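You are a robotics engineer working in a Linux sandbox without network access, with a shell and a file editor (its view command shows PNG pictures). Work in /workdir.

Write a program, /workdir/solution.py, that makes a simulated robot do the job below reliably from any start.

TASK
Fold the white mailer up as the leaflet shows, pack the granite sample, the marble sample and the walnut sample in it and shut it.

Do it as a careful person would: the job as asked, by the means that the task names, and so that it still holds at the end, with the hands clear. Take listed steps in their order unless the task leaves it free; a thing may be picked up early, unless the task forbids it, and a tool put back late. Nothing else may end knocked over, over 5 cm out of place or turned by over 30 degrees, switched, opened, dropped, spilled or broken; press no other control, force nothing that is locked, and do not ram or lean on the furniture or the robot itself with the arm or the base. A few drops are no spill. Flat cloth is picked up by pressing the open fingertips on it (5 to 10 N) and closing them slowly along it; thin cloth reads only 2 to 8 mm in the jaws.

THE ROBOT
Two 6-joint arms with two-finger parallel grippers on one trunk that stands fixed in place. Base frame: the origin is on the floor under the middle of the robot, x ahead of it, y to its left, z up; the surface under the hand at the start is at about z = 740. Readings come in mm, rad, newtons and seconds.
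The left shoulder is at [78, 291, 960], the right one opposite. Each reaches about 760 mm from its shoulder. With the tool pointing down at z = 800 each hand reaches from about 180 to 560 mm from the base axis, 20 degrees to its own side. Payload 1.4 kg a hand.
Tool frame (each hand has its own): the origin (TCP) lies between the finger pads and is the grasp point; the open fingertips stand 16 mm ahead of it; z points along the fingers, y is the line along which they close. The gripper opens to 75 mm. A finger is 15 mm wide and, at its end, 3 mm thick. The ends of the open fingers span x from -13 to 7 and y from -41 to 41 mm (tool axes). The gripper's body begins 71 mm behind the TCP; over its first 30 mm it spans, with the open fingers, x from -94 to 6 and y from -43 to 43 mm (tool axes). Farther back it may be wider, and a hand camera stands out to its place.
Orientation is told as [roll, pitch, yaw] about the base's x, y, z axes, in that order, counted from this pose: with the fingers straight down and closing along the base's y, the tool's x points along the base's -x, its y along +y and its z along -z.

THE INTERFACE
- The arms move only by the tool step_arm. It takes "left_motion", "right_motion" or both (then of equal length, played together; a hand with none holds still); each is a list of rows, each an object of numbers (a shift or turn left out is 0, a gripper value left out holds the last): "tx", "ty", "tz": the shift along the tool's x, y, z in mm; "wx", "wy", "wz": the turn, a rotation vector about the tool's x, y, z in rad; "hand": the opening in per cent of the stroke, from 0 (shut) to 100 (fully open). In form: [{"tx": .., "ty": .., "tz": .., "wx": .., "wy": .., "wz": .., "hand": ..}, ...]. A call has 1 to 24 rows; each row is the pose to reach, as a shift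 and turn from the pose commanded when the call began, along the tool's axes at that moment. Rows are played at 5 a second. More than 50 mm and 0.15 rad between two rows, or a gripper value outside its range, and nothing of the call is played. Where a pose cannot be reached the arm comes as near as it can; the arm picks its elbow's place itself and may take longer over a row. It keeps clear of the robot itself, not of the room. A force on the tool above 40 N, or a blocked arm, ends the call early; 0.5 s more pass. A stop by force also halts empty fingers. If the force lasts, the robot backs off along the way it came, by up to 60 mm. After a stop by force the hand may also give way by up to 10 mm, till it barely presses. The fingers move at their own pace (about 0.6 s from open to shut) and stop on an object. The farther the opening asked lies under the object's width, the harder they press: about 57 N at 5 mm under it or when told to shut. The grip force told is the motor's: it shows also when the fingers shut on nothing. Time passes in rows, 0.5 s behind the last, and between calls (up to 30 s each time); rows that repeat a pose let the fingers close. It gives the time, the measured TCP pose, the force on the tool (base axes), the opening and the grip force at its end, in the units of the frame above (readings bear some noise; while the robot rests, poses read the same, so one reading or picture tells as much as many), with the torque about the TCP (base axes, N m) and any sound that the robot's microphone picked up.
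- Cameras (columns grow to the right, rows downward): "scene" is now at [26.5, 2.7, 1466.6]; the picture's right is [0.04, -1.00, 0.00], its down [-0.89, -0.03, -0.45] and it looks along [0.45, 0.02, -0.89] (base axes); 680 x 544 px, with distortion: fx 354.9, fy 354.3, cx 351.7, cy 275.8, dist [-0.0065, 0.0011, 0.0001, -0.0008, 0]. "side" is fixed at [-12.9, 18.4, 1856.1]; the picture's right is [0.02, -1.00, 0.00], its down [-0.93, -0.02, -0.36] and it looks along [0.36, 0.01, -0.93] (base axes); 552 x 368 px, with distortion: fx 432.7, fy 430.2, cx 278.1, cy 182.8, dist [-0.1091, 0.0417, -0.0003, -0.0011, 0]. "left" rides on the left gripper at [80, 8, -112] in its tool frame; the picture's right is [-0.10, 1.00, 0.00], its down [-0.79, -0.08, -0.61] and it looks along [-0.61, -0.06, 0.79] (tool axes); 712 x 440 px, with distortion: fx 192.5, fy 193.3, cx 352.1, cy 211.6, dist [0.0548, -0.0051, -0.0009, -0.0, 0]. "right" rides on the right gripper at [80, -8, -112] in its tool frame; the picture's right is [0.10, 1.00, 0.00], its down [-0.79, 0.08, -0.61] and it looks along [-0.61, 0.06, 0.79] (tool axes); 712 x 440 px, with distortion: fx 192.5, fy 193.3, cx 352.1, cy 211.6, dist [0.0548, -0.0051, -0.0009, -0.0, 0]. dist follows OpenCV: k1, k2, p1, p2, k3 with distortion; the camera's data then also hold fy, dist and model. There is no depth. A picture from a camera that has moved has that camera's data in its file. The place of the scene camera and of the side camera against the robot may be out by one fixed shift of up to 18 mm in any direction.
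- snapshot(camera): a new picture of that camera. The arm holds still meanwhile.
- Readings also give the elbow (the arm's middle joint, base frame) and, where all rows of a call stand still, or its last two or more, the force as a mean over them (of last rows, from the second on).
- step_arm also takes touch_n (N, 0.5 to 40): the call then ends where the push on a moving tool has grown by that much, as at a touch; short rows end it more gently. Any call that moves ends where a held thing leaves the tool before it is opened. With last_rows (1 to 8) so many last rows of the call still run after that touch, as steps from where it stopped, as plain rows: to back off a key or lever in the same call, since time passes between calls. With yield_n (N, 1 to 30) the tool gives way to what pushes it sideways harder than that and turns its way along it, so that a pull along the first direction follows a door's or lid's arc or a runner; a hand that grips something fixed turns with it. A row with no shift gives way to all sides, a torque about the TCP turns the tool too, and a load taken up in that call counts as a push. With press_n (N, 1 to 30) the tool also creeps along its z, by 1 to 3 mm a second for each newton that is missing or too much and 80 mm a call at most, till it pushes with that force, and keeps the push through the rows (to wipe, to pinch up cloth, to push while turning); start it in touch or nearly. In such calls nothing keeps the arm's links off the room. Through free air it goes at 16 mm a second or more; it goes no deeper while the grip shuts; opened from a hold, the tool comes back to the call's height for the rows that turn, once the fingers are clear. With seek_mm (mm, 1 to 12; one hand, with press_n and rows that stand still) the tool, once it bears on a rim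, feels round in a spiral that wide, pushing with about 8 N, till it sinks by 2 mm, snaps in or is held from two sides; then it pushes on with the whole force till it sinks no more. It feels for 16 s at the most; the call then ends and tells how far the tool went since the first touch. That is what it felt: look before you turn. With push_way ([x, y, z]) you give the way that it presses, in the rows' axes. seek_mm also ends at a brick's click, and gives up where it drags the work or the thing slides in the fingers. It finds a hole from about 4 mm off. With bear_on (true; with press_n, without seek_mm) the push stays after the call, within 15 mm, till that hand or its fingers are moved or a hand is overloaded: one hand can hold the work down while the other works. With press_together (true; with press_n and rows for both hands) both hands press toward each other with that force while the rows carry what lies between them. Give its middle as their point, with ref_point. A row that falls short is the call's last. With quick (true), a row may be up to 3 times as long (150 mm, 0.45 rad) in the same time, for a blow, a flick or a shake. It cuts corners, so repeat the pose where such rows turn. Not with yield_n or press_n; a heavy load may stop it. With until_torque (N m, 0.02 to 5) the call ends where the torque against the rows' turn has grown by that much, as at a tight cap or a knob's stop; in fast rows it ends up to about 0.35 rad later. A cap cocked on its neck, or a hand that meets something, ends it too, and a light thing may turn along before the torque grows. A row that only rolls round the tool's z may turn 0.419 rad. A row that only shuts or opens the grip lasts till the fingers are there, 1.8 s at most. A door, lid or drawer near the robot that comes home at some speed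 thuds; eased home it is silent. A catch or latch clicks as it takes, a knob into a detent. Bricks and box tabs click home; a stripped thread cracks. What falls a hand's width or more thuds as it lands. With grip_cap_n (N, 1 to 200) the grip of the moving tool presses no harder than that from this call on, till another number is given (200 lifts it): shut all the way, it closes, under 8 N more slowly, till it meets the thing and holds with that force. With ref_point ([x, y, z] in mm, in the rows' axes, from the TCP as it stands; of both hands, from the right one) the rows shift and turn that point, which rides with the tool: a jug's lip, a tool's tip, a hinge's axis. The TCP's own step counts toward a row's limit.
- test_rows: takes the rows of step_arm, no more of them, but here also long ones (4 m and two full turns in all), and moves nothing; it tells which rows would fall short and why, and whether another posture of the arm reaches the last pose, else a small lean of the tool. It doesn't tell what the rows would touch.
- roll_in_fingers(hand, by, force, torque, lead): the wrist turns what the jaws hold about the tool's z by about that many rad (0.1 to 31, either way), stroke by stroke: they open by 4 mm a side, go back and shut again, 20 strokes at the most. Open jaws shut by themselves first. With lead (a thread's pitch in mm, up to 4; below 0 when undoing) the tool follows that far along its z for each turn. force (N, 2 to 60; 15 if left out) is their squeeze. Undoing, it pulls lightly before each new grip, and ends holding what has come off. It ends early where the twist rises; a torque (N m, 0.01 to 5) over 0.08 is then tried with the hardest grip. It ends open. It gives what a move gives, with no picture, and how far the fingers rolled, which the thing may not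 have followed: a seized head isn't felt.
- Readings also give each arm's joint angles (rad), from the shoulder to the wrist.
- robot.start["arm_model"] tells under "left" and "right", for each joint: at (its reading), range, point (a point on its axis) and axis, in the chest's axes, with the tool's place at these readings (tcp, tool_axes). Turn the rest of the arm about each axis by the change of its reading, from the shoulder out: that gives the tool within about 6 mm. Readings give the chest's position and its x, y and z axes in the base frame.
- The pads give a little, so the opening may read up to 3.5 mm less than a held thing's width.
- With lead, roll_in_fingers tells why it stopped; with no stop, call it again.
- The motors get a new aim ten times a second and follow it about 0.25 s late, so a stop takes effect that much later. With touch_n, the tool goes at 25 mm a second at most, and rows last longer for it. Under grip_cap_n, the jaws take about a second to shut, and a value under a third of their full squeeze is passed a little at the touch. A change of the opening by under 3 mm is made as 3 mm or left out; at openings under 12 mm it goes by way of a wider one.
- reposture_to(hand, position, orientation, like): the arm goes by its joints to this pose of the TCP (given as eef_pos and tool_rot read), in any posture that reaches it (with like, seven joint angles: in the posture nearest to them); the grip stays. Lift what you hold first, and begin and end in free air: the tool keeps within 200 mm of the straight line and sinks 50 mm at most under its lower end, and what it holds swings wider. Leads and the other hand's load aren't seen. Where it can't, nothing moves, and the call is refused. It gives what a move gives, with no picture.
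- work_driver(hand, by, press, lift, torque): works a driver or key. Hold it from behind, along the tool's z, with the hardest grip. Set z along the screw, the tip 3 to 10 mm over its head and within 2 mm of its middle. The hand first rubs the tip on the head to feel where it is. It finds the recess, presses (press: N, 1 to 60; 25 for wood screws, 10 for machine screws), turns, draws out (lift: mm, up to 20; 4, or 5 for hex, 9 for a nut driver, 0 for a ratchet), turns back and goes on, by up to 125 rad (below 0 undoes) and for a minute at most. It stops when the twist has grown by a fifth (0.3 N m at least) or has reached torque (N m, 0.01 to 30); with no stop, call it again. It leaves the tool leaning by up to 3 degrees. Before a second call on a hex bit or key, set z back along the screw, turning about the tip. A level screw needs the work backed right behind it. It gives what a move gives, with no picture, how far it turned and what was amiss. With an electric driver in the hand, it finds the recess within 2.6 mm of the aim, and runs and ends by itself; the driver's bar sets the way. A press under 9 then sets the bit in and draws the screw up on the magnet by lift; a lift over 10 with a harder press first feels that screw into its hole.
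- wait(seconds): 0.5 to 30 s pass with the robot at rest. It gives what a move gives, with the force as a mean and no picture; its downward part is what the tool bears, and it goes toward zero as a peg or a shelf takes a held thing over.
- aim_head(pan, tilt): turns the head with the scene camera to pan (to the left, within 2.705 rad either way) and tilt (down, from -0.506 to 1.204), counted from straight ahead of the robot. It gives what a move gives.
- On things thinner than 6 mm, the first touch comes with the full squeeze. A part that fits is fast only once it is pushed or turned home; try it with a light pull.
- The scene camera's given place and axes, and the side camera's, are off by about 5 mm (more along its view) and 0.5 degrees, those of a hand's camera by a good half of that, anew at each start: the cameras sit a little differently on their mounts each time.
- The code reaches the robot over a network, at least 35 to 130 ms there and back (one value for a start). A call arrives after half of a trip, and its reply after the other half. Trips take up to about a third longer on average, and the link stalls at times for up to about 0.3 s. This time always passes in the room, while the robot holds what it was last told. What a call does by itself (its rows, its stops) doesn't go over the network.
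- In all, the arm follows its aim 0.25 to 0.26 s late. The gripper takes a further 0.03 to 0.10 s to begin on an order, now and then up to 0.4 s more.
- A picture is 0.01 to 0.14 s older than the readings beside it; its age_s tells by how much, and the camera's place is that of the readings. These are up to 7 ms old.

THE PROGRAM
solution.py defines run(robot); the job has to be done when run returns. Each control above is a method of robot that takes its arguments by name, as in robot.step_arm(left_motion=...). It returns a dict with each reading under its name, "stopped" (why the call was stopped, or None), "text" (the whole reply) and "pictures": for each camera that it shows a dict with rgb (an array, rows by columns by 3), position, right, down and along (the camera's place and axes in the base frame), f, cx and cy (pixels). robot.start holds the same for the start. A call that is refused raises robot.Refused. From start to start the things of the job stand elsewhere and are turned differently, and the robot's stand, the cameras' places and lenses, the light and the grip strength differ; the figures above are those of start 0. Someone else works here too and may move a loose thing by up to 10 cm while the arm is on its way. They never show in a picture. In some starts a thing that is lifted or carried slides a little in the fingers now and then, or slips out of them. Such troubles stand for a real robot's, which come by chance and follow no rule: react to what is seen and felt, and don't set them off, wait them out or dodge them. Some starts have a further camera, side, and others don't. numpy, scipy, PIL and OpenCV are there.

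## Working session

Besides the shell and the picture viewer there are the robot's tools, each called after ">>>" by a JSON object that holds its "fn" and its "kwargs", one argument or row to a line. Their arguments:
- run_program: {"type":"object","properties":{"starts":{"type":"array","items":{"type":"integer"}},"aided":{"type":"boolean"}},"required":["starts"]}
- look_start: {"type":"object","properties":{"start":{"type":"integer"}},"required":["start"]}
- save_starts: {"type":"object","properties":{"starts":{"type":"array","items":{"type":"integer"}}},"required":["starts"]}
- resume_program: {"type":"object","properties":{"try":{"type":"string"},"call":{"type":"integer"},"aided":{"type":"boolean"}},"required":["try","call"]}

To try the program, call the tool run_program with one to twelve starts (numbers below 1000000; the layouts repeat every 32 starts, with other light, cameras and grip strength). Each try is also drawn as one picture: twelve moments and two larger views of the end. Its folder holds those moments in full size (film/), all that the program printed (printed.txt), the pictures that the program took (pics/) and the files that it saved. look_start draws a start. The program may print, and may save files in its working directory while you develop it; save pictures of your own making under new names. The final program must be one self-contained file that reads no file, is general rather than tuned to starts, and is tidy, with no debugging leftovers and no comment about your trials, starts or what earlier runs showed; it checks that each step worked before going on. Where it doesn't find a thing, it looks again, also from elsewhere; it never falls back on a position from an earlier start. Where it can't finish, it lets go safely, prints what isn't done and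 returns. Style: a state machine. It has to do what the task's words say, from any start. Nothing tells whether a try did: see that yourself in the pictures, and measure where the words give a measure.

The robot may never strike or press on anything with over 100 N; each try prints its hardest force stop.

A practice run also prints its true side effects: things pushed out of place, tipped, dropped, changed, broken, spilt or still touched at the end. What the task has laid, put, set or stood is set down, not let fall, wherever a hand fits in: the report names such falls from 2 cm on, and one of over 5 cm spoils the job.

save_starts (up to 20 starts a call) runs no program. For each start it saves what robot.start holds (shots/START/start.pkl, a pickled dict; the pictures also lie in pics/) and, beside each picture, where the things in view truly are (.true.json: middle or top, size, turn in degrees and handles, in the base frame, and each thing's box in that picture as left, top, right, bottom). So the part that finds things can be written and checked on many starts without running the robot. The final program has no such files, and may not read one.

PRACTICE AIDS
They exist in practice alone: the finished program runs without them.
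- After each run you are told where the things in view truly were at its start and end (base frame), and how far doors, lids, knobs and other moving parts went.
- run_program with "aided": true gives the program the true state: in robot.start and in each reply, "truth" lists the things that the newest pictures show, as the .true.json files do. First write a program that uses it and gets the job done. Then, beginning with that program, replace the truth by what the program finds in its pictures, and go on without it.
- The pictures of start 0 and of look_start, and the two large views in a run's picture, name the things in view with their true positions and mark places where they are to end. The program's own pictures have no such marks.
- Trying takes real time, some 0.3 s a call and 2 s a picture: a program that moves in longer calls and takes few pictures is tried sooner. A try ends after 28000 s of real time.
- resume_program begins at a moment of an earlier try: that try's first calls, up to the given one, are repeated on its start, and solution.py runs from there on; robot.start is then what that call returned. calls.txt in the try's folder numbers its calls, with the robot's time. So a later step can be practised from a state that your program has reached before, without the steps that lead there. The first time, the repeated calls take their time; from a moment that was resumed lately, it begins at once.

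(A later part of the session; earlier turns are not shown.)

```bash
cd /workdir/dev; cat lib/f_fold.py
```

```text
# ---------------------------------------------------------------- a hand at the mailer

# Ways for a hand's camera to face, in the hand's axes.
OUTWARD, FORWARD = (1, 0, 0), (0, -1, 0)
HOLDING = -0.36, 0.3, -1


class Hand:
    """An arm's steps and moves in the mailer's axes, with X counted toward the arm's own side."""

    def __init__(self, job, arm):
        self.job, self.rig, self.arm, self.end = job, job.rig, arm, arm.name + " "
        self.pinned = None

    @property
    def axes(self):
        return self.job.mailer.axes * [-self.arm.side, 1, 1]

    @property
    def other(self):
        return self.job.left if self is self.job.right else self.job.right

    @property
    def place(self):
        return (self.arm.pose().p - self.job.mailer.origin) @ self.axes

    def step(self, place, pointing, camera, grip=0.0, push=(0, 0, 0), mailer=None):
        mailer = mailer or self.job.mailer
        axes = mailer.axes * [-self.arm.side, 1, 1]
        turned = tool_axes(axes @ pointing, axes @ camera)
        return self.arm.leaned(Step(mailer.origin + axes @ place, turned, grip, axes @ push))

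    def move(self, steps, speed, brace=None, **options):
        """Moves through the steps; the other hand, which holds the mailer, can brace it with a sideways force."""
        holder = self.other.arm
        braced = [] if brace is None else [(holder, holder.aim._replace(push=holder.aim.push * EZ + self.axes @ brace))]
        self.rig.move((self.arm, steps), *braced, speed=speed, **options)

    def swing(self, steps):
        self.rig.swing((self.arm, steps))

    def settle(self, tolerance=0.8):
        self.rig.settle(self.arm, tolerance=tolerance)

    def aside(self):
        """The step beside the mailer from which the hand's camera sees all of it."""
        return self.step((235, -50, 130), (-0.3, 0.15, -1), (1, -0.7, 0), mailer=self.job.station)

    def abreast(self):
        """The step from which the camera sees, between the open fingers, how far the lid is down."""
        return self.step((235, 15, 120), (-0.4, 0, -1), OUTWARD, 75, mailer=self.job.station)

    def pin(self, place, pointing, camera, force):
        """Holds the mailer down with the shut fingertips."""
        turned = tool_axes(pointing, camera)
        touch = vec(*place) + EZ * max(abs(turned[2, 0]) * 6, abs(turned[2, 1]) * 2)
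        over = vec(place[0], place[1] - 20 * (pointing[1] > 0.25), max(80, place[2] + 50))
        round_lid = [self.step((170, -85, 115), pointing, (1, -0.3, 0)), self.step((30, -55, 95), pointing, camera)]
        self.swing(round_lid * (pointing is HOLDING) + [self.step(over, pointing, camera)])
        self.job.confirm()
        self.move(self.step(touch + 6 * EZ, pointing, camera), 18)
        self.settle(1.5)
        self.pinned = self.step(touch - 2 * EZ, pointing, camera)
        self.move([self.pinned, self.pinned._replace(push=-force * EZ)], 4)
        self.job.confirm(self.other.arm)

    def press(self, force):
        self.move(self.pinned._replace(push=-force * EZ), 4)

    def hover(self):
        """Lifts the holding fingertips just clear and makes room; they still keep the mailer from rising."""
        before, self.pinned = self.pinned, self.pinned._replace(p=self.pinned.p + self.axes @ (14, -4, 0))
        self.move([before, lifted(before, 6), lifted(self.pinned, 6)], 4)

    def unpin(self, shift):
        free = self.arm.aim._replace(push=np.zeros(3))
        away = self.arm.leaned(free._replace(p=free.p + self.axes @ shift))
        self.pinned = None
        self.move([free, lifted(free, 8), away], 15)

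    def hold(self, place, force):
        """Holds the mailer down inside its walls, clear of the upright lid."""
        self.pin(place, HOLDING, OUTWARD, force)

    def leave(self):
        self.unpin((10, -30, 85))
        self.move(self.step((170, -85, 115), HOLDING, (1, -0.3, 0)), 25)
        self.swing(self.aside())


class Flap:
    """A flap that swings up from the bench, with the pad of one open finger at its free edge."""

    def __init__(self, hand, crease, outward, camera, pointing=None):
        self.hand, self.crease, self.outward, self.camera = hand, vec(*crease, 0), vec(*outward, 0), camera
        self.pointing = -0.19 * self.outward - EZ if pointing is None else pointing
        closing = tool_axes(self.pointing, camera)[:, 1]
        self.offset = -14 * closing * np.sign(closing @ self.outward)

    def step(self, radius, angle, rise=0.0, inward=0.0, lift=0.0, behind=0.0):
        """The pad at a radius and angle from the crease, pushing toward the crease and round it."""
        along, normal = self.outward * cosd(angle) + EZ * sind(angle), EZ * cosd(angle) - self.outward * sind(angle)
        place = self.crease + along * radius - normal * behind + EZ * rise + self.offset
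        return self.hand.step(place, self.pointing, self.camera, 28, normal * lift - along * inward)

    def pad(self):
        return self.hand.place - self.offset - self.crease

    def angle(self):
        return math.degrees(math.atan2(self.pad()[2], self.pad() @ self.outward))

    def engage(self, radius, force, rise=0.0):
        """Slides the pad along the bench against the edge and pushes on it. Gives the height of the bench."""
        hand, outside, first = self.hand, radius + 6, 7 if force > 10 else force
        hand.swing(self.step(outside, 0, 60))
        hand.move(self.step(outside, 0, 8 + rise), 15)
        hand.settle()
        hand.move([self.step(outside, 0, rise), self.step(outside, 0, rise, lift=-7)], 3)
        height = self.pad()[2]
        lead = [self.step(outside, 0, height, first / 2, -4 - 0.6 * first)]
        for push in sorted({first, force}):
            hand.move(lead + [self.step(radius - 4, 0, height, push, -4 - 0.9 * push)], 3,
                      brace=self.outward * 0.6 * push)
            hand.move([self.step(radius - 4, 0, height, push, -push * share) for share in (0.9, 0.6, 0.3, 0)], 3)
            lead = []
        return height

    def scoop(self, radius, force, lift, top, curl=0.0):
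        """Raises the edge by the pad's friction, far enough for it to stay off the bench. False if it slipped."""
        height = self.engage(radius, force)
        self.hand.move([self.step(radius - 4 - curl * (angle / top) ** 2.5, angle, height, force,
                                  lift * min(1, angle / 18)) for angle in np.linspace(0, top, 7)], 3)
        self.hand.rig.wait(4)
        held = self.pad() @ self.outward > (radius - curl) * cosd(top) - 20
        down = [self.step(radius - 2, 0.6 * top, 0, 0.6 * force, lift / 2), self.step(radius + 3, top / 2),
                self.step(radius + 15, top / 2)]
        self.hand.move((down if held else []) + [self.step(radius + 15, top / 2, 50)], 10, brace=np.zeros(3))
        return held


# ---------------------------------------------------------------- folding the tray

# Folded card springs back by some 40 per cent, so each crease is first bent well past its place.

EAR_WANTED = 90


def flatten(hand, step, angle, goal):
    """Presses a wall on, harder each time, till it lies at the goal angle, and keeps it there."""
    aim, force = goal - 3, 7
    for _ in range(6):
        hand.move(step(aim, force), 6)
        missing = goal - angle()
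        if missing < 1.2:
            break
        aim, force = min(aim + 0.55 * missing, goal + 10), min(force + 0.6 * missing, 20)
    hand.rig.wait(7)


def fold_front_wall(job, again):
    worker, holder = job.right, job.left
    holder.pin((10, 18, 3), (-0.6, -0.1, -1), (0.7, -1, 0), 22)
    if job.fold("front") < 4:
        if not Flap(worker, (33, -61.5), (0, -1), OUTWARD, (0.03, 0.19, -1)).scoop(63.2, 13 + min(again, 3), 4, 24):
            raise Trouble("the front wall slipped off the finger")
        job.expect({"front": 7})
        job.confirm(worker.arm)
    flap, start = Flap(worker, (80, -61.5), (0, -1), OUTWARD, (-0.3, 0.25, -1)), job.fold("front")
    if start < 18:
        height = flap.engage(62, 7, 2)
        worker.move([flap.step(59, angle, height, 7, min(5, angle / 3)) for angle in (0, 5, 10, 15, 22, 30)], 4)
    else:
        worker.swing(flap.step(76, start - 10, 40))
        worker.move([flap.step(76, start - 10, 2), flap.step(55, start - 6, 2)], 8)
    worker.move([flap.step(radius, angle, 2, inward, lift, behind) for radius, angle, inward, lift, behind
                 in ((58, 45, 5, 5, 0), (56, 60, 2, 4.5, 0), (53, 75, 0, 4, 2), (50, 90, 0, 4, 2))
                 if angle > min(start, 89)], 6)

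    def over(angle, force):
        return flap.step(50, angle, 2, 0, force, 2)

    worker.move([over(angle, 4) for angle in (105, 120, 135, 145)], 6, brace=-EY)
    flatten(worker, over, flap.angle, 155 + 3 * min(again, 2))
    worker.move([over(angle, 0) for angle in (145, 120, 100, 84)] + [flap.step(70, 84), flap.step(100, 84)], 12)
    job.expect({"front": 92, "left front ear": -30, "right front ear": -30})
    worker.swing(worker.aside())
    holder.unpin((20, 0, 90))
    holder.swing(holder.aside())


def wing_grip(hand, reach, fold, grip, back=0.0, lift=0.0):
    """The fingers astride the right wing, which stands at that fold while the back wall stands at its own."""
    raised, crease, outward = turn(EX, back), vec(0, 61.5, 1.5), vec(cosd(fold), 0, sind(fold))
    twist = 0.36 * back
    place = raised @ (vec(97, 198, 1.5) + outward * reach - crease) + crease
    return hand.step(place, raised @ (-outward * cosd(twist) + EY * (0.05 - sind(twist))),
                     raised @ (outward * sind(twist) - EY * cosd(twist)), grip, raised @ EZ * lift)


def raise_wing(job):
    """Bends the right wing up from the bench and brings the open fingers round it."""
    worker = job.right

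    def spatula(X, Z, push=(0, 0, 0)):
        place = vec(X, 198, Z) + 20 * vec(-sind(26), 0, cosd(26))
        return worker.step(place, (-cosd(26), 0.05, -sind(26)), FORWARD, 40, push)

    if job.fold("right wing") > 25:
        worker.swing(wing_grip(worker, 105, 36, 34))
        worker.move(wing_grip(worker, 44, 36, 34), 10)
        return
    for force in (8, 10):
        if job.fold("right wing") < 7:
            Flap(worker, (97, 195), (1, 0), FORWARD).scoop(55, force, 3, 42)
            job.look([doubt("right wing", 0, 35)], [worker.arm])
    if job.fold("right wing") < 5:
        raise Trouble("the wing slipped off the finger")
    worker.swing(spatula(175, 50))
    worker.move(spatula(165, 9), 12)
    worker.settle()
    worker.move([spatula(162, 3, (0, 0, -1.5)), spatula(140, 3, (-1, 0, -1.5))], 5)
    worker.move([spatula(97 + 43 * cosd(angle), 3 + 43 * sind(angle), 2.5 * vec(-sind(angle), 0, cosd(angle)))
                 for angle in (10, 25, 40, 55, 62)], 6)
    job.rig.wait(5)
    worker.move(wing_grip(worker, 44, 50, 34), 8)
    job.expect({"right wing": 33})


def lift_lid(job, again):
    """Starts the back wall's fold, with the lid's right wing for a handle."""
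    worker, holder = job.right, job.left
    holder.pin((45, 185, 3), (-0.3, 0.3, -1), (1, -0.7, 0), 20)
    raise_wing(job)
    worker.move([wing_grip(worker, 44, 32, 24), wing_grip(worker, 24, 32, 16)], 7)
    holder.unpin((0, -45, 70))
    holder.pin((10, -12, 3), (-0.5, 0.05, -1), OUTWARD, 20)
    worker.move([wing_grip(worker, 24, 32, 0)] * 3, 25, grip_cap_n=6 + 3 * min(again, 2))
    worker.move([wing_grip(worker, 24, 32 - back / 6, 0, back, min(3, back / 5)) for back in (7, 15, 30)], 6)
    worker.move([wing_grip(worker, 24, 32 - back / 6, 0, back, 2) for back in (45, 60, 75, 88)], 9)
    job.rig.wait(4)
    worker.move([wing_grip(worker, 24, 17, 0, back) for back in (75, 60, 50)] + [wing_grip(worker, 24, 17, 30, 50)] * 2
                + [wing_grip(worker, 85, 17, 30, 50)], 14, grip_cap_n=200)
    job.expect({"back": 47, "right wing": 28})
    holder.unpin((60, 0, 90))
    job.rig.swing((holder.arm, holder.aside()), (worker.arm, worker.aside()))


def fold_back_wall(job, again):
    """Pushes the lid over from behind, then slides down to the back wall and presses that."""
    worker, holder, level, steep = job.right, job.left, (-1, 0.15, -0.62), (-0.6, 0, -1)

    def behind(X, radius, angle, force=0.0, gap=8, pointing=level):
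        along, normal = vec(0, cosd(angle), sind(angle)), vec(0, -sind(angle), cosd(angle))
        return worker.step(vec(X, 61.5, 1.5) + along * radius - normal * gap, pointing, FORWARD, 0, normal * force)

    def angle_now():
        _, Y, Z = worker.place - (0, 61.5, 1.5)
        return math.degrees(math.atan2(Z, Y) + math.asin(6 / math.hypot(Y, Z)))

    holder.pin((166, -25, 3), (-0.7, 0, -1), FORWARD, 24)
    start = max(min(job.fold("back") - 21, 60), 10)
    worker.swing(behind(190, 160, start))
    worker.move(behind(80, 160, start), 25)
    worker.move([behind(80, 162, angle, 1.6 * np.clip((angle - 40) / 50, 0, 1))
                 for angle in (27, 42, 60, 75, 90, 105, 120) if angle > start], 10)
    worker.move([behind(78, 130, 130, 1.8, 8, (-0.8, 0.05, -0.8)), behind(75, 85, 132, 2.8, 7, steep),
                 behind(72, 50, 135, 4, 7, steep), behind(72, 50, 145, 4, 6, steep)], 8)
    flatten(worker, lambda angle, force: behind(72, 50, angle, force, 6, steep), angle_now, 155 + 3 * min(again, 2))
    worker.move([behind(72, 50, 145, 0, 7, steep), behind(72, 50, 132, 0, 7, steep), behind(75, 85, 130, 0, 8, steep),
                 behind(78, 130, 128, 0, 8, (-0.8, 0.05, -0.8))]
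                + [behind(80, 162, angle) for angle in (120, 100, 85, 75)] + [behind(200, 150, 75)], 14)
    job.expect({"back": 91, "left back ear": -25, "right back ear": -25})
    worker.swing(worker.aside())
    holder.unpin((40, 0, 100))
    holder.swing(holder.aside())


def ear_pose(yaw, roll=0.0):
    return vec(-cosd(yaw), sind(yaw), -1.1), vec(-sind(yaw + roll), -cosd(yaw + roll), 0)


def start_front_ear(hand):
    """Swings a front ear part way, straddled and pushed low down, so that its wall stays where it is."""
    def straddle(angle, grip, gap=0.0, force=0.0, Z=14):
        along, normal = vec(cosd(angle), sind(angle), 0), vec(-sind(angle), cosd(angle), 0)
        roll = min(angle, angle / 2)
        turned = tool_axes(-0.35 * along + (0.16 + (angle - roll) / 150) * normal - EZ, (cosd(roll), sind(roll), 0))
        closing = turned[:, 1] * np.sign(turned[:, 1] @ normal)
        place = vec(105, -61.5, Z) + along * 46 - normal * (1.5 + gap + 6 * sind(angle - roll)) + closing * grip / 2
        return hand.step(place, turned[:, 2], turned[:, 0], grip, normal * force)

    hand.swing(straddle(-22, 64, 31, Z=85))
    hand.move(straddle(-22, 64, 31), 15)
    hand.move([straddle(-18, 40, 10), straddle(-8, 30, 0, 1.5)]
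              + [straddle(angle, 30, 0, 2.5) for angle in (10, 25, 40, 55)], 8)
    hand.rig.wait(3)
    hand.move([straddle(40, 30, 6), straddle(28, 36, 16), straddle(28, 36, 16, Z=80)], 14)


def fold_ear(hand, wall, peak):
    way = -1 if wall == "front" else 1

    def behind(angle, gap=0.0, force=0.0, reach=44, rise=0):
        up, inward = vec(0, way * cosd(88), sind(88)), vec(0, -way * sind(88), cosd(88))
< truncated 18 characters >mal = EX * cosd(angle) + inward * sind(angle), inward * cosd(angle) - EX * sind(angle)
        yaws, roll = ([-15, 5, 28], 0) if wall == "front" else ([-5, 8, 38], 25)
        pose = ear_pose(np.interp(angle, [0, 60, 150], yaws), np.interp(angle, [90, 150], [0, roll]))
        gap += 1.5 + np.abs(normal @ tool_axes(*pose)) @ [6, 2, 0]
        place = vec(105, way * 61.5, 1.5 + rise) + up * 15 + along * reach - normal * gap
        return hand.step(place, *pose, 0, normal * force)

    if wall == "front":
        if hand.job.fold(hand.end + "front ear") < 20:
            start_front_ear(hand)
        hand.swing(behind(0, 18, reach=80, rise=50))
        hand.move([behind(0, 18, reach=72), behind(0, 16, reach=46)], 15)
        hand.move([behind(angle, 0, 2) for angle in (15, 30, 45, 60)], 8)
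    else:
        hand.swing(hand.step((165, 122, 85), *ear_pose(-10)))
        hand.move(hand.step((126, 122, 16), *ear_pose(-10)), 15)
        hand.move([hand.step(place, *ear_pose(-10)) for place in ((136, 104, 16), (146, 84, 16))]
                  + [behind(angle, 0, 2.5 * min(1, (angle + 20) / 30)) for angle in (0, 15, 30, 45, 60)], 8)
    hand.move([behind(angle, 0, 2) for angle in (75, 90, 105, 120, 132, 143, peak)], 8)
    hand.rig.wait(6)
    hand.move([behind(angle) for angle in (140, 125, 105, 88)] + [behind(75, 10), behind(70, 45, rise=40)], 14)
    hand.job.expect({f"{hand.end}{wall} ear": 90, wall: 82})


def fold_ears(worker, again):
    job, holder = worker.job, worker.other
    holder.hold((30, -12, 3), 22)
    for wall in ("front", "back"):
        if job.fold(f"{worker.end}{wall} ear") < EAR_WANTED:
            fold_ear(worker, wall, 155 + 4 * min(again, 2))
    worker.swing(worker.aside())
    holder.leave()


def square_walls(job, again):
    """Pushes the front and back walls upright, where folding the ears has left them leaning out."""
    worker, holder, extra = job.right, job.left, 2 * min(again, 2)
    holder.hold((30, -12, 3), 22)
    pose = (-0.7, 0.2, -1), (1, -0.7, 0)
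    worker.swing(worker.step((95, -105, 100), *pose))
    worker.move([worker.step((85, -105, 42), *pose), worker.step((85, -64 + extra, 42), *pose, 0, (0, 2.5, 0))], 10)
    job.rig.wait(2)
    worker.move([worker.step(place, *pose) for place in ((85, -100, 42), (190, -100, 110))], 15)
    pose = (-1, 0.15, -0.62), FORWARD
    worker.swing(worker.step((220, 40, 150), *pose))
    worker.move([worker.step((X, 150, 150), *pose) for X in (200, 80)], 25)
    worker.move(worker.step((80, 62 - 2 * extra, 150), *pose), 12)
    job.rig.wait(2)
    worker.move([worker.step((X, 120, 150), *pose) for X in (80, 200)], 15)
    job.expect({"front": 91, "back": 90})
    worker.swing(worker.aside())
    holder.leave()


def side_folds(end, *angles):
    return dict(zip((end + "outer", end + "top", end + "inner"), angles))


def locked_folds(end):
    return side_folds(end, 90, 90, 90) | {end + "front ear": 90, end + "back ear": 90}


def side_done(job, end):
    """Both tabs were heard to click home; or the wall has been pressed home three times and is seen to stay."""
    standing = all(job.fold(name) > 70 for name in locked_folds(end))
    return job.clicks[end + "side"] > 1 or job.tries[end + "side"] > 2 and standing


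def side_curled(job, end):
    """The side wall has been rolled over, and has sprung back."""
    return job.fold(end + "top") + job.fold(end + "inner") > 60 and not side_done(job, end)


def side_step(hand, X, Z, pitch, grip=0.0, push=(0, 0, 0)):
    """The upper fingertip at a place by the side wall, with the fingers pointing in and down by the pitch."""
    place = vec(X, -12, Z) - vec(-sind(pitch), 0, cosd(pitch)) * grip / 2
    return hand.step(place, (-cosd(pitch), 0.5 * sind(pitch) ** 2, -sind(pitch)), FORWARD, grip, push)


def rolling(hand, angle, pitch, grip, force):
    """The upper fingertip on the side wall's inner half, which has come over by that angle."""
    top = min(angle - 10, 88)
    return side_step(hand, 108.3 - 6.7 * sind(top) - 47 * sind(angle) + 3 * cosd(angle),
                     64.5 + 6.7 * cosd(top) + 47 * cosd(angle) + 3 * sind(angle), pitch, grip,
                     -force * vec(cosd(angle), 0, sind(angle)))


def raise_flat_side(worker):
    """Lifts a side wall's strip by its far end and sweeps it up and over the ears."""
    job = worker.job

    def raising(angle, pitch=35, grip=0):
        return side_step(worker, 108.3 + 108 * cosd(angle) + 2 * sind(angle), 1.5 + 108 * sind(angle) - 2 * cosd(angle),
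                         pitch, grip, 1.5 * vec(-sind(angle), 0, cosd(angle)))

    for force in (5, 6.5):
        if job.fold(worker.end + "top") < 9:
            Flap(worker, (108.3, -10), (1, 0), FORWARD).scoop(133, force, 1.2, 38, 15)
            job.look([doubt(worker.end + "top", 0, 45)], [worker.arm])
    if job.fold(worker.end + "top") < 7:
        raise Trouble("the side wall slipped off the finger")
    worker.swing(side_step(worker, 265, 60, 35))
    worker.move([side_step(worker, X, 6, 35) for X in (255, 226)], 10)
    worker.move([raising(10), raising(20), raising(35), raising(50, 38, 20), raising(65, 48, 50), raising(80, 60, 75),
                 raising(95, 72, 75), raising(108, 84, 75)], 9)
    worker.move([rolling(worker, 55, 88, 75, 3)] + [rolling(worker, angle, 90, 75, 3) for angle in (70, 85, 100)]
                + [rolling(worker, 115, 90, 72, 2.5)], 6)


def raise_curled_side(worker):
    """Stands up a side wall that has sprung back with the lower finger, then brings the upper one down on it."""
    def under(angle, radius=54, force=4.0, pitch=None, grip=75, rise=0):
        pitch = pitch or np.interp(angle, [25, 50], [26, 35])
        X, Z = 108.3 + radius * cosd(angle) + 3 * sind(angle), max(radius * sind(angle) - 3 * cosd(angle), 3) + rise
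        return side_step(worker, X - grip * sind(pitch), Z + grip * cosd(pitch), pitch, grip,
                         force * vec(-sind(angle), 0, cosd(angle)))

    start = np.clip(worker.job.fold(worker.end + "outer") - 12, 0, 60)
    worker.swing(under(0, 105, 0, rise=60))
    worker.move([under(0, 100, 0, rise=4), under(start, 75, 0)], 12)
    worker.settle()
    worker.move([under(start, 56, 0)] + [under(angle) for angle in range(15, 91, 15) if angle > start], 5)
    worker.move([under(90, pitch=55, grip=69), under(90, 52, 3, 70, 62), rolling(worker, 100, 80, 58, 0),
                 rolling(worker, 115, 90, 56, 2)], 5)


def lock_side(worker):
    """Pinches the double wall, draws its inner half down till the tabs click into the floor, and presses them home."""
    def upright(X, Z, grip, outward=0.0, down=0.0):
        return worker.step((X, -12, Z), (0, 0.5, -1), FORWARD, grip, (outward, 0, -down))

    worker.move([upright(109.8 - grip / 2, Z, grip) for Z, grip in ((22, 34), (12, 36), (10, 36))], 4)
    worker.settle()
    worker.move([upright(109.8 - grip / 2, Z, grip) for Z, grip in ((10.5, 28), (11, 20), (12, 14))], 4)
    for force in (4, 6, 3, 5):
        worker.move([upright(105.3, 13, 5)] * 4, 4, grip_cap_n=30)
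        if worker.rig.clicks > 1:
            break
        worker.other.press(10)
        worker.move([upright(105.3, 13, 5, force)] * 2 + [upright(107, 13, 13, force), upright(108, 12, 16, force),
                                                          upright(108, 8, 16, force, force)], 2, grip_cap_n=6)
        worker.move([upright(105.3, 8, 16), upright(105.3, 13, 16)], 3)
    worker.move([upright(105.3, Z, grip) for Z, grip in ((12, 14), (12, 24), (30, 36), (90, 36))]
                + [upright(105, Z, 0) for Z in (90, 77)], 10, grip_cap_n=200)
    worker.settle()
    worker.move([upright(104.5, Z, 0, 0, force) for Z, force in ((68, 3), (67, 22), (67, 22), (68, 0), (100, 0))], 4)


def roll_side(worker, again):
    """Stands a side wall up, rolls its inner half over the ears and locks it."""
    job, holder, end = worker.job, worker.other, worker.end
    job.finished.discard("square walls")
    holder.hold((50, -15, 3), 22)
    if side_curled(job, end):
        raise_curled_side(worker)
    else:
        raise_flat_side(worker)
    worker.move([rolling(worker, 125, 90, 56, 2), rolling(worker, 140, 90, 42, 1), rolling(worker, 155, 90, 31, 0)], 5)
    holder.hover()
    lock_side(worker)
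    job.expect(locked_folds(end) | {"front": 90, "back": 90})
    worker.swing(worker.aside())
    holder.leave()


def flatten_wing(job, again):
    """Bends the right wing back, out of the right side wall's way."""
    worker, holder = job.right, job.left

    def before(angle, force=0.0, gap=0, reach=38, Z=104):
        along, normal = vec(cosd(angle), -sind(angle), 0), vec(sind(angle), cosd(angle), 0)
        yaw = np.interp(angle, [-45, 40], [35, 60])
        return worker.step(vec(97, 61.5, Z) + along * reach - normal * (4 + gap), (-cosd(yaw), sind(yaw), -0.75),
                           (cosd(yaw), -sind(yaw), 0), 0, normal * force)

    holder.hold((12, -15, 3), 25)
    worker.swing(before(45, 0, 25, 80, 130))
    worker.move(before(45, 0, 12), 15)
    worker.move([before(30, 1), before(10, 3), before(-10, 4), before(-30, 4), before(-50 - 8 * min(again, 1), 4)], 7)
    job.rig.wait(5)
    worker.move([before(-25), before(0), before(15, 0, 15), before(15, 0, 25, 90, 120)], 14)
    job.expect({"right wing": -3})
    worker.swing(worker.aside())
    holder.leave()


# ---------------------------------------------------------------- folding the lid

def middle_of_load(hand):
    """A place on the packed sample that lies nearest to the middle of the box."""
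    places = [place * [-hand.arm.side, 1, 1] for place in hand.job.packed.values()]
    return min(places, key=lambda place: abs(place[0] - 10)) + (4, -20, 18)


def fold_tuck_flap(job, again):
    """Pinches the tuck flap from the side and rolls it over; the lid gives way backward meanwhile."""
    worker, holder, rest = job.right, job.left, job.fold("tuck")

    def astride(fold, lid, grip=0, away=0):
        along = vec(0, -sind(lid + fold), cosd(lid + fold))
        place = vec(68, 61.5 - 120 * sind(lid), 64.5 + 120 * cosd(lid)) + along * 22 + vec(1, -0.15, -0.1) * away
        return worker.step(place, -EX * cosd(28) - along * sind(28), -along, grip)

    holder.hold(middle_of_load(holder), 25)
    rest, lid = max(rest, 0), np.clip(job.fold("back") + job.fold("lid") - 90, -10, 5)
    worker.swing(astride(rest, lid, 50, 100))
    worker.move(astride(rest, lid, 50), 15)
    worker.move([astride(rest, lid)] * 3, 25, grip_cap_n=200)
    worker.move([astride(fold, -0.27 * fold) for fold in (15, 30, 45, 60, 75, 90, 100, 112 + 5 * min(again, 1))
                 if fold > rest], 8)
    job.rig.wait(5)
    worker.move([astride(90, -20), astride(68, -8)], 12)
    worker.move([astride(64, -4), astride(64, -4, 30), astride(64, -4, 30), astride(64, -4, 30, 100)], 14)
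    job.expect({"tuck": 62, "lid": -5})
    worker.swing(worker.aside())
    holder.leave()


def fold_wing(worker, again):
    job, holder = worker.job, worker.other

    def behind(angle, force=0.0, gap=0, reach=36):
        along, normal = vec(cosd(angle), -sind(angle), 0), vec(-sind(angle), -cosd(angle), 0)
        yaw = np.interp(angle, [0, 90, 168], [0, 15, 48])
        pointing, camera = vec(-cosd(yaw), sind(yaw), -math.tan(math.pi / 6)), vec(-sind(yaw), -cosd(yaw), 0)
        place = vec(97, 61.5, 104) + along * reach - normal * (1.5 + gap + 6 * abs(camera @ normal))
        return worker.step(place, pointing, camera, 0, normal * force)

    holder.hold(middle_of_load(holder), 25)
    worker.swing(behind(0, 0, 34, 110))
    worker.move([behind(0, 0, 26), behind(0, 0, 10)], 15)
    worker.move([behind(0, 2), behind(15, 4.5), behind(30, 5), behind(45, 4)], 6)
    worker.move([behind(angle, 3.5) for angle in (60, 75, 90, 105, 120, 135, 150, 160, 172 + 5 * min(again, 2))], 8)
    job.rig.wait(7)
    worker.move([behind(angle) for angle in (150, 130, 110, 95)] + [behind(90, 0, 60)], 14)
    job.expect({worker.end + "wing": 94, "lid": -9})
    worker.swing(worker.aside())
    holder.leave()


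def shut_lid(job, again):
    """Tips the lid forward, takes lid and tuck flap between the fingers and steers the flap behind the front wall."""
    worker, holder = job.right, job.left

    def behind(lid, force=0.0, gap=0, X=40):
        along, normal = vec(0, -sind(lid), cosd(lid)), vec(0, cosd(lid), sind(lid))
        place = vec(X, 61.5, 64.5) + along * 104 + normal * (8 + gap)
        return worker.step(place, (-1, 0.15, -0.62), FORWARD, 0, -normal * force)

    def astride(lid, tuck, reach=28, away=0, slack=0, effort=1):
        lean, flap = np.interp(lid, [35, 70], [12, 38]), lid + tuck
        crease, along = vec(-10, 61.5 - 120 * sind(lid), 64.5 + 120 * cosd(lid)), vec(0, -sind(flap), cosd(flap))
        flap_normal, lid_normal, closing = (vec(0, cosd(angle), sind(angle)) for angle in (flap, lid, lean))
        pointing = unit(vec(-0.4, sind(lean), -cosd(lean)))
        grip = (reach * sind(tuck) + 1.5 - 1.5 * cosd(tuck)) / cosd(lid - lean)
        place = crease + along * reach + 1.5 * flap_normal + closing * grip / 2 - pointing * away
        push = -effort * (flap_normal * np.clip((tuck - 66) / 7, 0, 6) + 2 * lid_normal)
        return worker.step(place, pointing, OUTWARD, grip + slack, push)

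    def on_top(lid, force):
        place = vec(-10, 61.5 - 100 * sind(lid), 67 + 100 * cosd(lid)) - 30 * vec(0, cosd(30), sind(30))
        return worker.step(place, (-0.4, sind(30), -cosd(30)), OUTWARD, 60, -force * EZ)

    holder.pin((105, -15, 66), (-0.65, 0.1, -1), FORWARD, 22)
    if job.fold("lid") < 25:
        start = min(job.fold("back") + job.fold("lid") - 94, -12)
        worker.swing(behind(start, 0, 15, 200))
        worker.move(behind(start, 0, 15), 25)
        worker.move([behind(0, 1), behind(15, 3), behind(30, 3), behind(45, 2.5), behind(65, 2.5)], 10)
        job.rig.wait(4)
        worker.move([behind(50), behind(30), behind(25, 0, 20)], 14)
        job.expect({"lid": 36})
        worker.move(astride(36, 70, 28, 50, 24, 0), 25)
    else:
        worker.swing([worker.step((150, -60, 200), (-0.4, 0.2, -1), OUTWARD), astride(36, 70, 28, 50, 24, 0)])
    job.confirm(worker.arm)
    lid, tuck = np.clip(job.fold("lid"), 36, 56), np.clip(job.fold("tuck"), 70, 85)
    worker.move([astride(lid, tuck, 28, away, 24, 0) for away in (40, 0)]
                + [astride(max(lid, angle), bend, 28, 0, slack) for angle, bend, slack
                   in ((38, 85, 14), (42, 100, 6), (48, 110, 0), (54, 114, 0), (60, 114, 0), (66, 112, 0))]
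                + [astride(73, 106, 24)], 6)
    worker.move([on_top(76, 2), on_top(82, 4), on_top(90, 8), on_top(90, 16), on_top(90, 16)], 5)
    job.rig.wait(5)
    worker.move([on_top(90, 0), on_top(40, 0), astride(36, 70, 28, 50, 24, 0)], 8)
    job.expect({"lid": 90, "tuck": 88, "left wing": 91, "right wing": 91})
    worker.swing(worker.aside())
    holder.unpin((20, 0, 50))
    holder.swing(holder.aside())
```

```bash
cd /workdir/dev; cat lib/g_carry.py
```

```text
# ---------------------------------------------------------------- sliding things over the bench

PIVOT = vec(0, 60, 0)
OUTLINE = EDGE_PLACE[EDGE_CUT][::4] * [1, 1, 0]

# Inner corners of the blank's outline: a fingertip's place there, and the ways (degrees) between which it can push.
NOTCHES = [(vec(X * sx, Y, 0), 90 + (middle - 90) * sx, spread) for sx in (-1, 1) for X, Y, middle, spread
           in ((169, -67, 135, 45), (169, 67, 225, 45), (119, 128, 198, 68), (98, 246, 215, 35))]


def driven(way):
    """The steps of a way, pulling against the friction that pressing on a thing brings."""
    return [step._replace(push=4.8 * unit(after.p - before.p))
            for before, step, after in zip(way[:1] + way, way, way[1:] + way[-1:])]


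def slide(rig, arm, way):
    """Presses the fingertips on a thing and draws it along the steps, which are on its top."""
    rig.move((arm, lifted(way[0], 8)), speed=15)
    rig.settle(arm, tolerance=1.5)
    rig.move((arm, [lifted(way[0], 4)] * 8), press_n=8)
    rig.move((arm, [lifted(step, 4) for step in driven(way)]), speed=50, press_n=8)
    rig.settle(arm, tolerance=3, press_n=8)
    arm.trim = np.zeros(3)
    rig.move((arm, [lifted(way[-1], height) for height in (4, 20, 60)]), speed=15)
    rig.anchor(arm)


def outline(mailer):
    """Points round the part of the mailer that lies on the bench."""
    turns, shifts = mailer.frames()
    panels = EDGE_PANEL[EDGE_CUT][::4]
    return np.einsum("nij,nj->ni", turns[panels], OUTLINE) + shifts[panels]


def choose_station(bench, mailer):
    """Where the mailer is worked on: lid away from the robot, with bench under the finger that lifts the front wall."""
    x = max(382, bench.front + (160 if mailer.folds["front"] < 45 else 78))
    places = [Mailer(x, y, -90) for y in range(-10, -61, -5)]
    return max(places, key=lambda place: min(bench.room(outline(place)).min(), 25) + place.pose[1] / 10)


def stations_between(corners, spacing):
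    """Poses (x, y of the pivot, yaw) along straight legs through the corners."""
    poses = [corners[0]]
    for a, b in zip(corners, corners[1:]):
        count = math.ceil((np.linalg.norm((b - a)[:2]) + 2 * abs(b - a)[2]) / spacing)
        poses += [a + (b - a) * k / count for k in range(1, count + 1)]
    return np.array(poses)


def swept(poses, points):
    """Base-frame places of points (from the pivot, in the mailer's axes) at each of these poses."""
    turned = np.exp(1j * np.radians(poses[:, 2:])) * (points[:, 0] + 1j * points[:, 1])
    return np.stack([turned.real + poses[:, :1], turned.imag + poses[:, 1:2]], -1)


def plan_route(job):
    """The mailer's poses on its way to the station, turning where there is room for it."""
    mailer, bench = job.mailer, job.bench
    start, goal = (vec(*place.at(*PIVOT)[:2], place.pose[2]) for place in (mailer, job.station))
    points, spin = mailer.local(outline(mailer)) - PIVOT, wrap(goal[2] - start[2])
    samples = vec(*[sample.p[:2] for sample in job.samples.values()]).reshape(-1, 2)

    def cost(corners):
        poses = stations_between(corners, 30)
        rim = swept(poses, points)
        middle = swept(poses, vec(0, 15, 0)[None] - PIVOT)[:, 0]
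        harm = (3 * np.maximum(20 - bench.room(rim).min(1), 0)
                + 2 * np.maximum(max(bench.front - 38, 170) - rim[..., 0].min(1), 0)
                + np.maximum(max(bench.front + 100, 320) - middle[:, 0], 0) + np.maximum(middle[:, 0] - 500, 0) / 2)
        in_the_way = cdist(samples, rim.reshape(-1, 2)).min(1) < 65
        return harm.sum() + 10 * len(poses) + 25 * in_the_way.sum() + 20 * len(corners)

    routes = []
    for end in (start[2] + spin, start[2] + spin - math.copysign(360, spin))[:1 + (abs(spin) > 110)]:
        routes.append([start, vec(*goal[:2], end)])
        for x in range(400, 581, 20) if abs(spin) > 10 else ():
            for y in range(-220, 101, 20):
                routes += [[start, vec(x, y, start[2]), vec(x, y, end), vec(*goal[:2], end)],
                           [start, vec(x, y, (start[2] + end) / 2), vec(*goal[:2], end)]]
    return [Mailer(*(pose[:2] - (turn(EZ, pose[2]) @ PIVOT)[:2]), pose[2], mailer.folds)
            for pose in stations_between(min(routes, key=cost), 8)]


def upright_way(arm, line):
    return [arm.leaned(Step(p, tool_axes((0, -0.08 * arm.side, -1), (-0.4, arm.side, 0))), 55) for p in line]


def facing(notch, other):
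    """By how many degrees the way to another notch lies inside the ways in which a notch can be pushed."""
    X, Y, _ = other[0] - notch[0]
    return notch[2] - abs(wrap(math.degrees(math.atan2(Y, X)) - notch[1]))


def shoving_ways(job, route):
    """For each arm, the steps of a fingertip that comes into a notch, rides in it and leaves it; or None."""
    def way(arm, notch, places):
        seat, outside = notch[0], notch[0] - 14 * turn(EZ, notch[1]) @ EX
        return upright_way(arm, [places[0].at(*outside), *(place.at(*seat) for place in places),
                                 places[-1].at(*outside)])

    def usable(arm, step):
        return (step.p[0] > job.bench.front + 20 and job.bench.room(step.p) > 10
                and arm.reaches(step) and arm.reaches(lifted(step, 55))
                and all(math.dist(step.p, sample.p) > 62 for sample in job.samples.values()))

    def options(arm):
        keys = [route[round(k)] for k in np.linspace(0, len(route) - 1, 5)]
        for notch in NOTCHES:
            steps = way(arm, notch, keys)
            if all(usable(arm, step) for step in steps):
                yield notch, [arm.skeleton(step) for step in steps], max(step.R[2, 2] for step in steps)

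    best = -np.inf, None
    for (left, left_arm, left_lean), (right, right_arm, right_lean) in product(*map(options, job.rig.arms)):
        spare = min(facing(left, right), facing(right, left), 20)
        merit = spare + math.dist(left[0], right[0]) / 20 - 100 * max(left_lean, right_lean)
        if spare > -5 and merit > best[0] and min(cdist(*arms).min() for arms in zip(left_arm, right_arm)) > 165:
            best = merit, (left, right)
    return best[1] and {arm: way(arm, notch, route) for arm, notch in zip(job.rig.arms, best[1])}


def shove_blank(job, ways):
    """Shoves the flat blank along, caught between two fingertips that slide lightly over the bench."""
    rig = job.rig
    rig.move(*[(arm, lifted(way[0], 8)) for arm, way in ways.items()], speed=15)
    rig.settle(*ways, tolerance=1.5)
    rig.move(*[(arm, [lifted(way[0], 1)] * 10) for arm, way in ways.items()], press_n=2)
    rig.move(*[(arm, [lifted(step, 1) for step in way[:-1]]) for arm, way in ways.items()], speed=7, press_n=2)
    rig.settle(*ways, tolerance=2, limit=20, press_n=2)
    for arm in ways:
        arm.trim = np.zeros(3)
    rig.move(*[(arm, [lifted(way[-2], 1), lifted(way[-1], 6), lifted(way[-1], 60)]) for arm, way in ways.items()],
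             speed=10)
    rig.anchor(*ways)


def leading_ways(job, route):
    """For one of the arms, the steps of open fingers astride the front wall; or None."""
    for tilt in (0.1, 0.5):
        for hand in job.hands:
            way = [Step(place.at(-50 * hand.arm.side, -61.5, 46),
                        place.axes @ tool_axes((tilt * hand.arm.side, 0, -1), (-hand.arm.side, 0, 0)), 34)
                   for place in route]
            if all(hand.arm.reaches(lifted(step, height)) for step in way for height in (0, 55)):
                return {hand.arm: way}
    return None


def lead_box(job, ways):
    """Draws the mailer along by its front wall."""
    rig, ((arm, way),) = job.rig, ways.items()
    rig.move((arm, way[0]), speed=12)
    rig.settle(arm)
    held = [lifted(step, 2)._replace(grip=0) for step in way]
    rig.move((arm, [way[0]._replace(grip=0)] * 6 + held), speed=8, grip_cap_n=25)
    rig.settle(arm, tolerance=1.5)
    rig.move((arm, [way[-1]._replace(grip=0)] + [way[-1]] * 3 + [lifted(way[-1], 55)]), speed=12, grip_cap_n=200)


def tug_mailer(job):
    """Draws the mailer, by a fingertip on its floor, toward where the hands can get a better hold of it."""
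    start = job.mailer.at(0, 0, 4)
    shift = vec(max(job.bench.front + 215, 430), -job.mailer.axes[1, 1] * 70, start[2]) - start
    line = np.linspace(start, start + unit(shift) * min(np.linalg.norm(shift), 90), 12) + 30 * unit(shift)
    arm = job.rig.left if line[0][1] > 0 else job.rig.right
    way = upright_way(arm, line)
    job.rig.swing((arm, lifted(way[0], 55)))
    slide(job.rig, arm, way)
    job.mailer.pose[:2] += (line[-1] - line[0])[:2]


def move_mailer(job, again):
    """Moves the mailer along its route, as far as the hands can go without letting go."""
    find_ways, follow = (shoving_ways, shove_blank) if job.fold("front") < 45 else (leading_ways, lead_box)
    route = plan_route(job)
    while not (ways := find_ways(job, route)) and len(route) > 3:
        route = route[:len(route) * 3 // 4]
    if ways:
        job.rig.swing(*[(arm, lifted(way[0], 55)) for arm, way in ways.items()])
        job.confirm()
        follow(job, ways)
        job.mailer = route[-1]
    elif job.fold("front") < 45:
        tug_mailer(job)
    else:
        raise Trouble("the mailer is out of reach")
    job.stand_back()


# ---------------------------------------------------------------- samples

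# Areas (X from, to, Y from, to, in the mailer's axes) where the hands work close over the bench.
WORK_AREAS = (-300, 300, -150, 110), (-190, 190, 110, 320), (0, 290, 170, 310)
SLOTS = -51, 0, 51


def arm_for(job, sample):
    return job.rig.left if sample.p[1] > job.mailer.pose[1] else job.rig.right


def sample_grip(sample, end, grip, height=0.0):
    """The fingers across a sample, leaning toward one end of it, where the camera is."""
    along = end * vec(cosd(sample.yaw), sind(sample.yaw), 0)
    return Step(sample.p + along * 8 + EZ * (8 + height), tool_axes(-along * sind(25) - EZ * cosd(25), along), grip)


def end_to_grip(arm, sample):
    """The end from which the arm can take the sample, or None."""
    ends = [end for end in (1, -1)
            if all(arm.reaches(sample_grip(sample, end, 0, height), 0.15) for height in (0, 50))]
    return max(ends, key=lambda end: joint_room(arm.solve(sample_grip(sample, end, 0))), default=None)


def free_room(job, route, points):
    """How far points on the bench are from the mailer's route and from where the hands will work."""
    room = cdist(points[:, :2], np.vstack([outline(place) for place in route[::3] + route[-1:]])[:, :2]).min(1) - 15
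    for x in {job.station.pose[0], max(382, job.bench.front + 78)}:
        X, Y, _ = Mailer(x, *job.station.pose[1:]).local(points).T
        for left, right, near, far in WORK_AREAS:
            room = np.minimum(room, np.maximum.reduce([left - X, X - right, near - Y, Y - far]))
    return room


def samples_in_the_way(job):
    route = plan_route(job)
    return [kind for kind, sample in job.samples.items()
            if free_room(job, route, sample.p + SAMPLE_CORNERS @ turn(EZ, sample.yaw).T).min() < 0]


def parking_place(job, kind, route):
    """A free place, well within reach, that the sample can be drawn to in a straight line; and how good it is."""
    sample, bench = job.samples[kind], job.bench
    arm = arm_for(job, sample)
    places = table_grid(np.arange(350, 600, 10.0), np.arange(200, 471, 10.0) * arm.side).reshape(-1, 3)
    ways = sample.p + (places - sample.p) * np.linspace(0.15, 1, 10)[:, None, None]
    others = vec(job.mailer.origin, *[other.p for name, other in job.samples.items() if name != kind])
    reach = np.linalg.norm(places - arm.base, axis=1)
    lacks = [60 - free_room(job, route, places), 70 - bench.room(ways).min(0), bench.front + 60 - places[:, 0],
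             105 - cdist(places, others).min(1), reach - 450,
             75 - cdist(ways.reshape(-1, 3), others).min(1).reshape(10, -1).min(0),
             45 - cdist(ways.reshape(-1, 3), outline(job.mailer)).min(1).reshape(10, -1).min(0)]
    cost = np.maximum(lacks, 0).sum(0) + np.linalg.norm(places - sample.p, axis=1) / 20
    return places[cost.argmin()], cost.min()


def approach(job, arm, kind, hover):
    """Brings the hand over a sample, and looks at it from there till it lies where it is thought to."""
    for look in range(4):
        before = job.samples[kind]
        job.rig.swing((arm, hover(before)))
        sample, sure = locate_sample([job.rig.picture(arm)], job.mailer, kind, before.p, 36)
        if sure < 0.35:
            break
        job.samples[kind] = sample
        if look and np.linalg.norm(sample.p - before.p) < 5 and abs(wrap(2 * (sample.yaw - before.yaw))) < 20:
            return sample
    del job.samples[kind]
    raise Trouble(f"the {kind} sample is not where it was")


def draw_sample(job, kind, place):
    """Draws a sample to a place with the fingertips on its top."""
    arm = arm_for(job, job.samples[kind])

    def way_from(sample):
        line = np.linspace(sample.p, place, math.ceil(np.linalg.norm(place - sample.p) / 8) + 2) + 19 * EZ
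        for roll in (0, 45, -45, 90, -90, 110, -110):
            upright = [Step(p, tool_axes(-EZ, turn(EZ, roll) @ (arm.base - p))) for p in line]
            way = [arm.leaned(step, 55) for step in driven(upright)]
            free = [step._replace(push=np.zeros(3)) for step in way]
            in_view = (free[0].p + free[0].R @ vec(80, 0, -128))[0] > 340 - 0.8 * sample.p[0]
            ends = [free[0], lifted(free[0], 55), lifted(free[-1], 55)]
            if in_view and all(arm.reaches(step, 0.03) for step in way + ends):
                return free
        raise Trouble(f"the {kind} sample is out of reach")

    sample = approach(job, arm, kind, lambda seen: lifted(way_from(seen)[0], 55))
    slide(job.rig, arm, way_from(sample))
    job.samples[kind] = sample._replace(p=place)
    job.samples[kind], sure = locate_sample([job.rig.picture(arm)], job.mailer, kind, place, 50)
    if sure < 0.35:
        del job.samples[kind]


def clear_bench(job, again):
    """Draws one of the samples out of the way."""
    route = plan_route(job)
    choices = {kind: parking_place(job, kind, route) for kind in samples_in_the_way(job)}
    kind = min(choices, key=lambda name: choices[name][1])
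    draw_sample(job, kind, choices[kind][0])
    job.stand_back()


def pack_sample(job, kind, again):
    """Sets a sample down in its third of the box; one that can't be gripped where it lies is drawn nearer first."""
    rig, arm = job.rig, arm_for(job, job.samples[kind])
    end = end_to_grip(arm, job.samples[kind])
    if end is None:
        draw_sample(job, kind, parking_place(job, kind, [job.mailer])[0])
        return job.stand_back()
    camera = sample_grip(job.samples[kind], end, 0).R[:, 0]
    slot = max(SLOTS, key=lambda X: min([50] + [abs(X - place[0]) for place in job.packed.values()]))
    feeling = {} if all(place[0] in SLOTS for place in job.packed.values()) else {"touch_n": 14}

    def taking(sample, grip, height=0.0):
        return sample_grip(sample, np.sign(camera @ turn(EZ, sample.yaw) @ EX), grip, height)

    def setting(X, Y, grip, height=0.0):
        return sample_grip(Sample(job.mailer.at(X, Y, 3), job.mailer.pose[2] + 90), -1, grip, height)

    sample = approach(job, arm, kind, lambda seen: taking(seen, 75, 50))
    rig.move((arm, taking(sample, 68, 18)), speed=12)
    rig.settle(arm)
    rig.move((arm, taking(sample, 68)), speed=6)
    rig.settle(arm)
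    rig.move((arm, [taking(sample, 0)] * 5), grip_cap_n=200)
    del job.samples[kind]
    if not 39 < arm.gap < 48:
        raise Trouble(f"the {kind} sample is not in the fingers")
    rig.carrying, beside = True, -220 * arm.side
    rig.move((arm, taking(sample, 0, 42)), speed=12)
    rig.swing((arm, setting(beside, -15, 0, 42)))
    rig.move((arm, [setting(beside, -15, 0, 85), setting(slot, -10, 0, 85)]), speed=18)
    job.confirm()
    rig.move((arm, [setting(slot, 4, 0, 70), setting(slot, 4, 0, 26)]), speed=12)
    rig.settle(arm)
    rig.move((arm, [setting(slot, 4, 0), setting(slot, 4, 0)._replace(push=-4 * EZ)]), speed=4, **feeling)
    if not 39 < arm.gap < 48:
        raise Trouble(f"the {kind} sample has left the fingers")
    rig.carrying = False
    rig.move((arm, [arm.aim._replace(grip=52, push=np.zeros(3))] * 3
              + [setting(slot, 4, 52, 25), setting(slot, -10, 52, 80)]), speed=10)
    if locate_sample([rig.picture(arm), rig.picture()], job.mailer, kind, job.mailer.at(slot, 4, 3), 20)[1] > 0.25:
        job.packed[kind] = vec(slot, 4, 3)
    rig.move((arm, setting(beside, -15, 52, 90)))
    job.stand_back()
```

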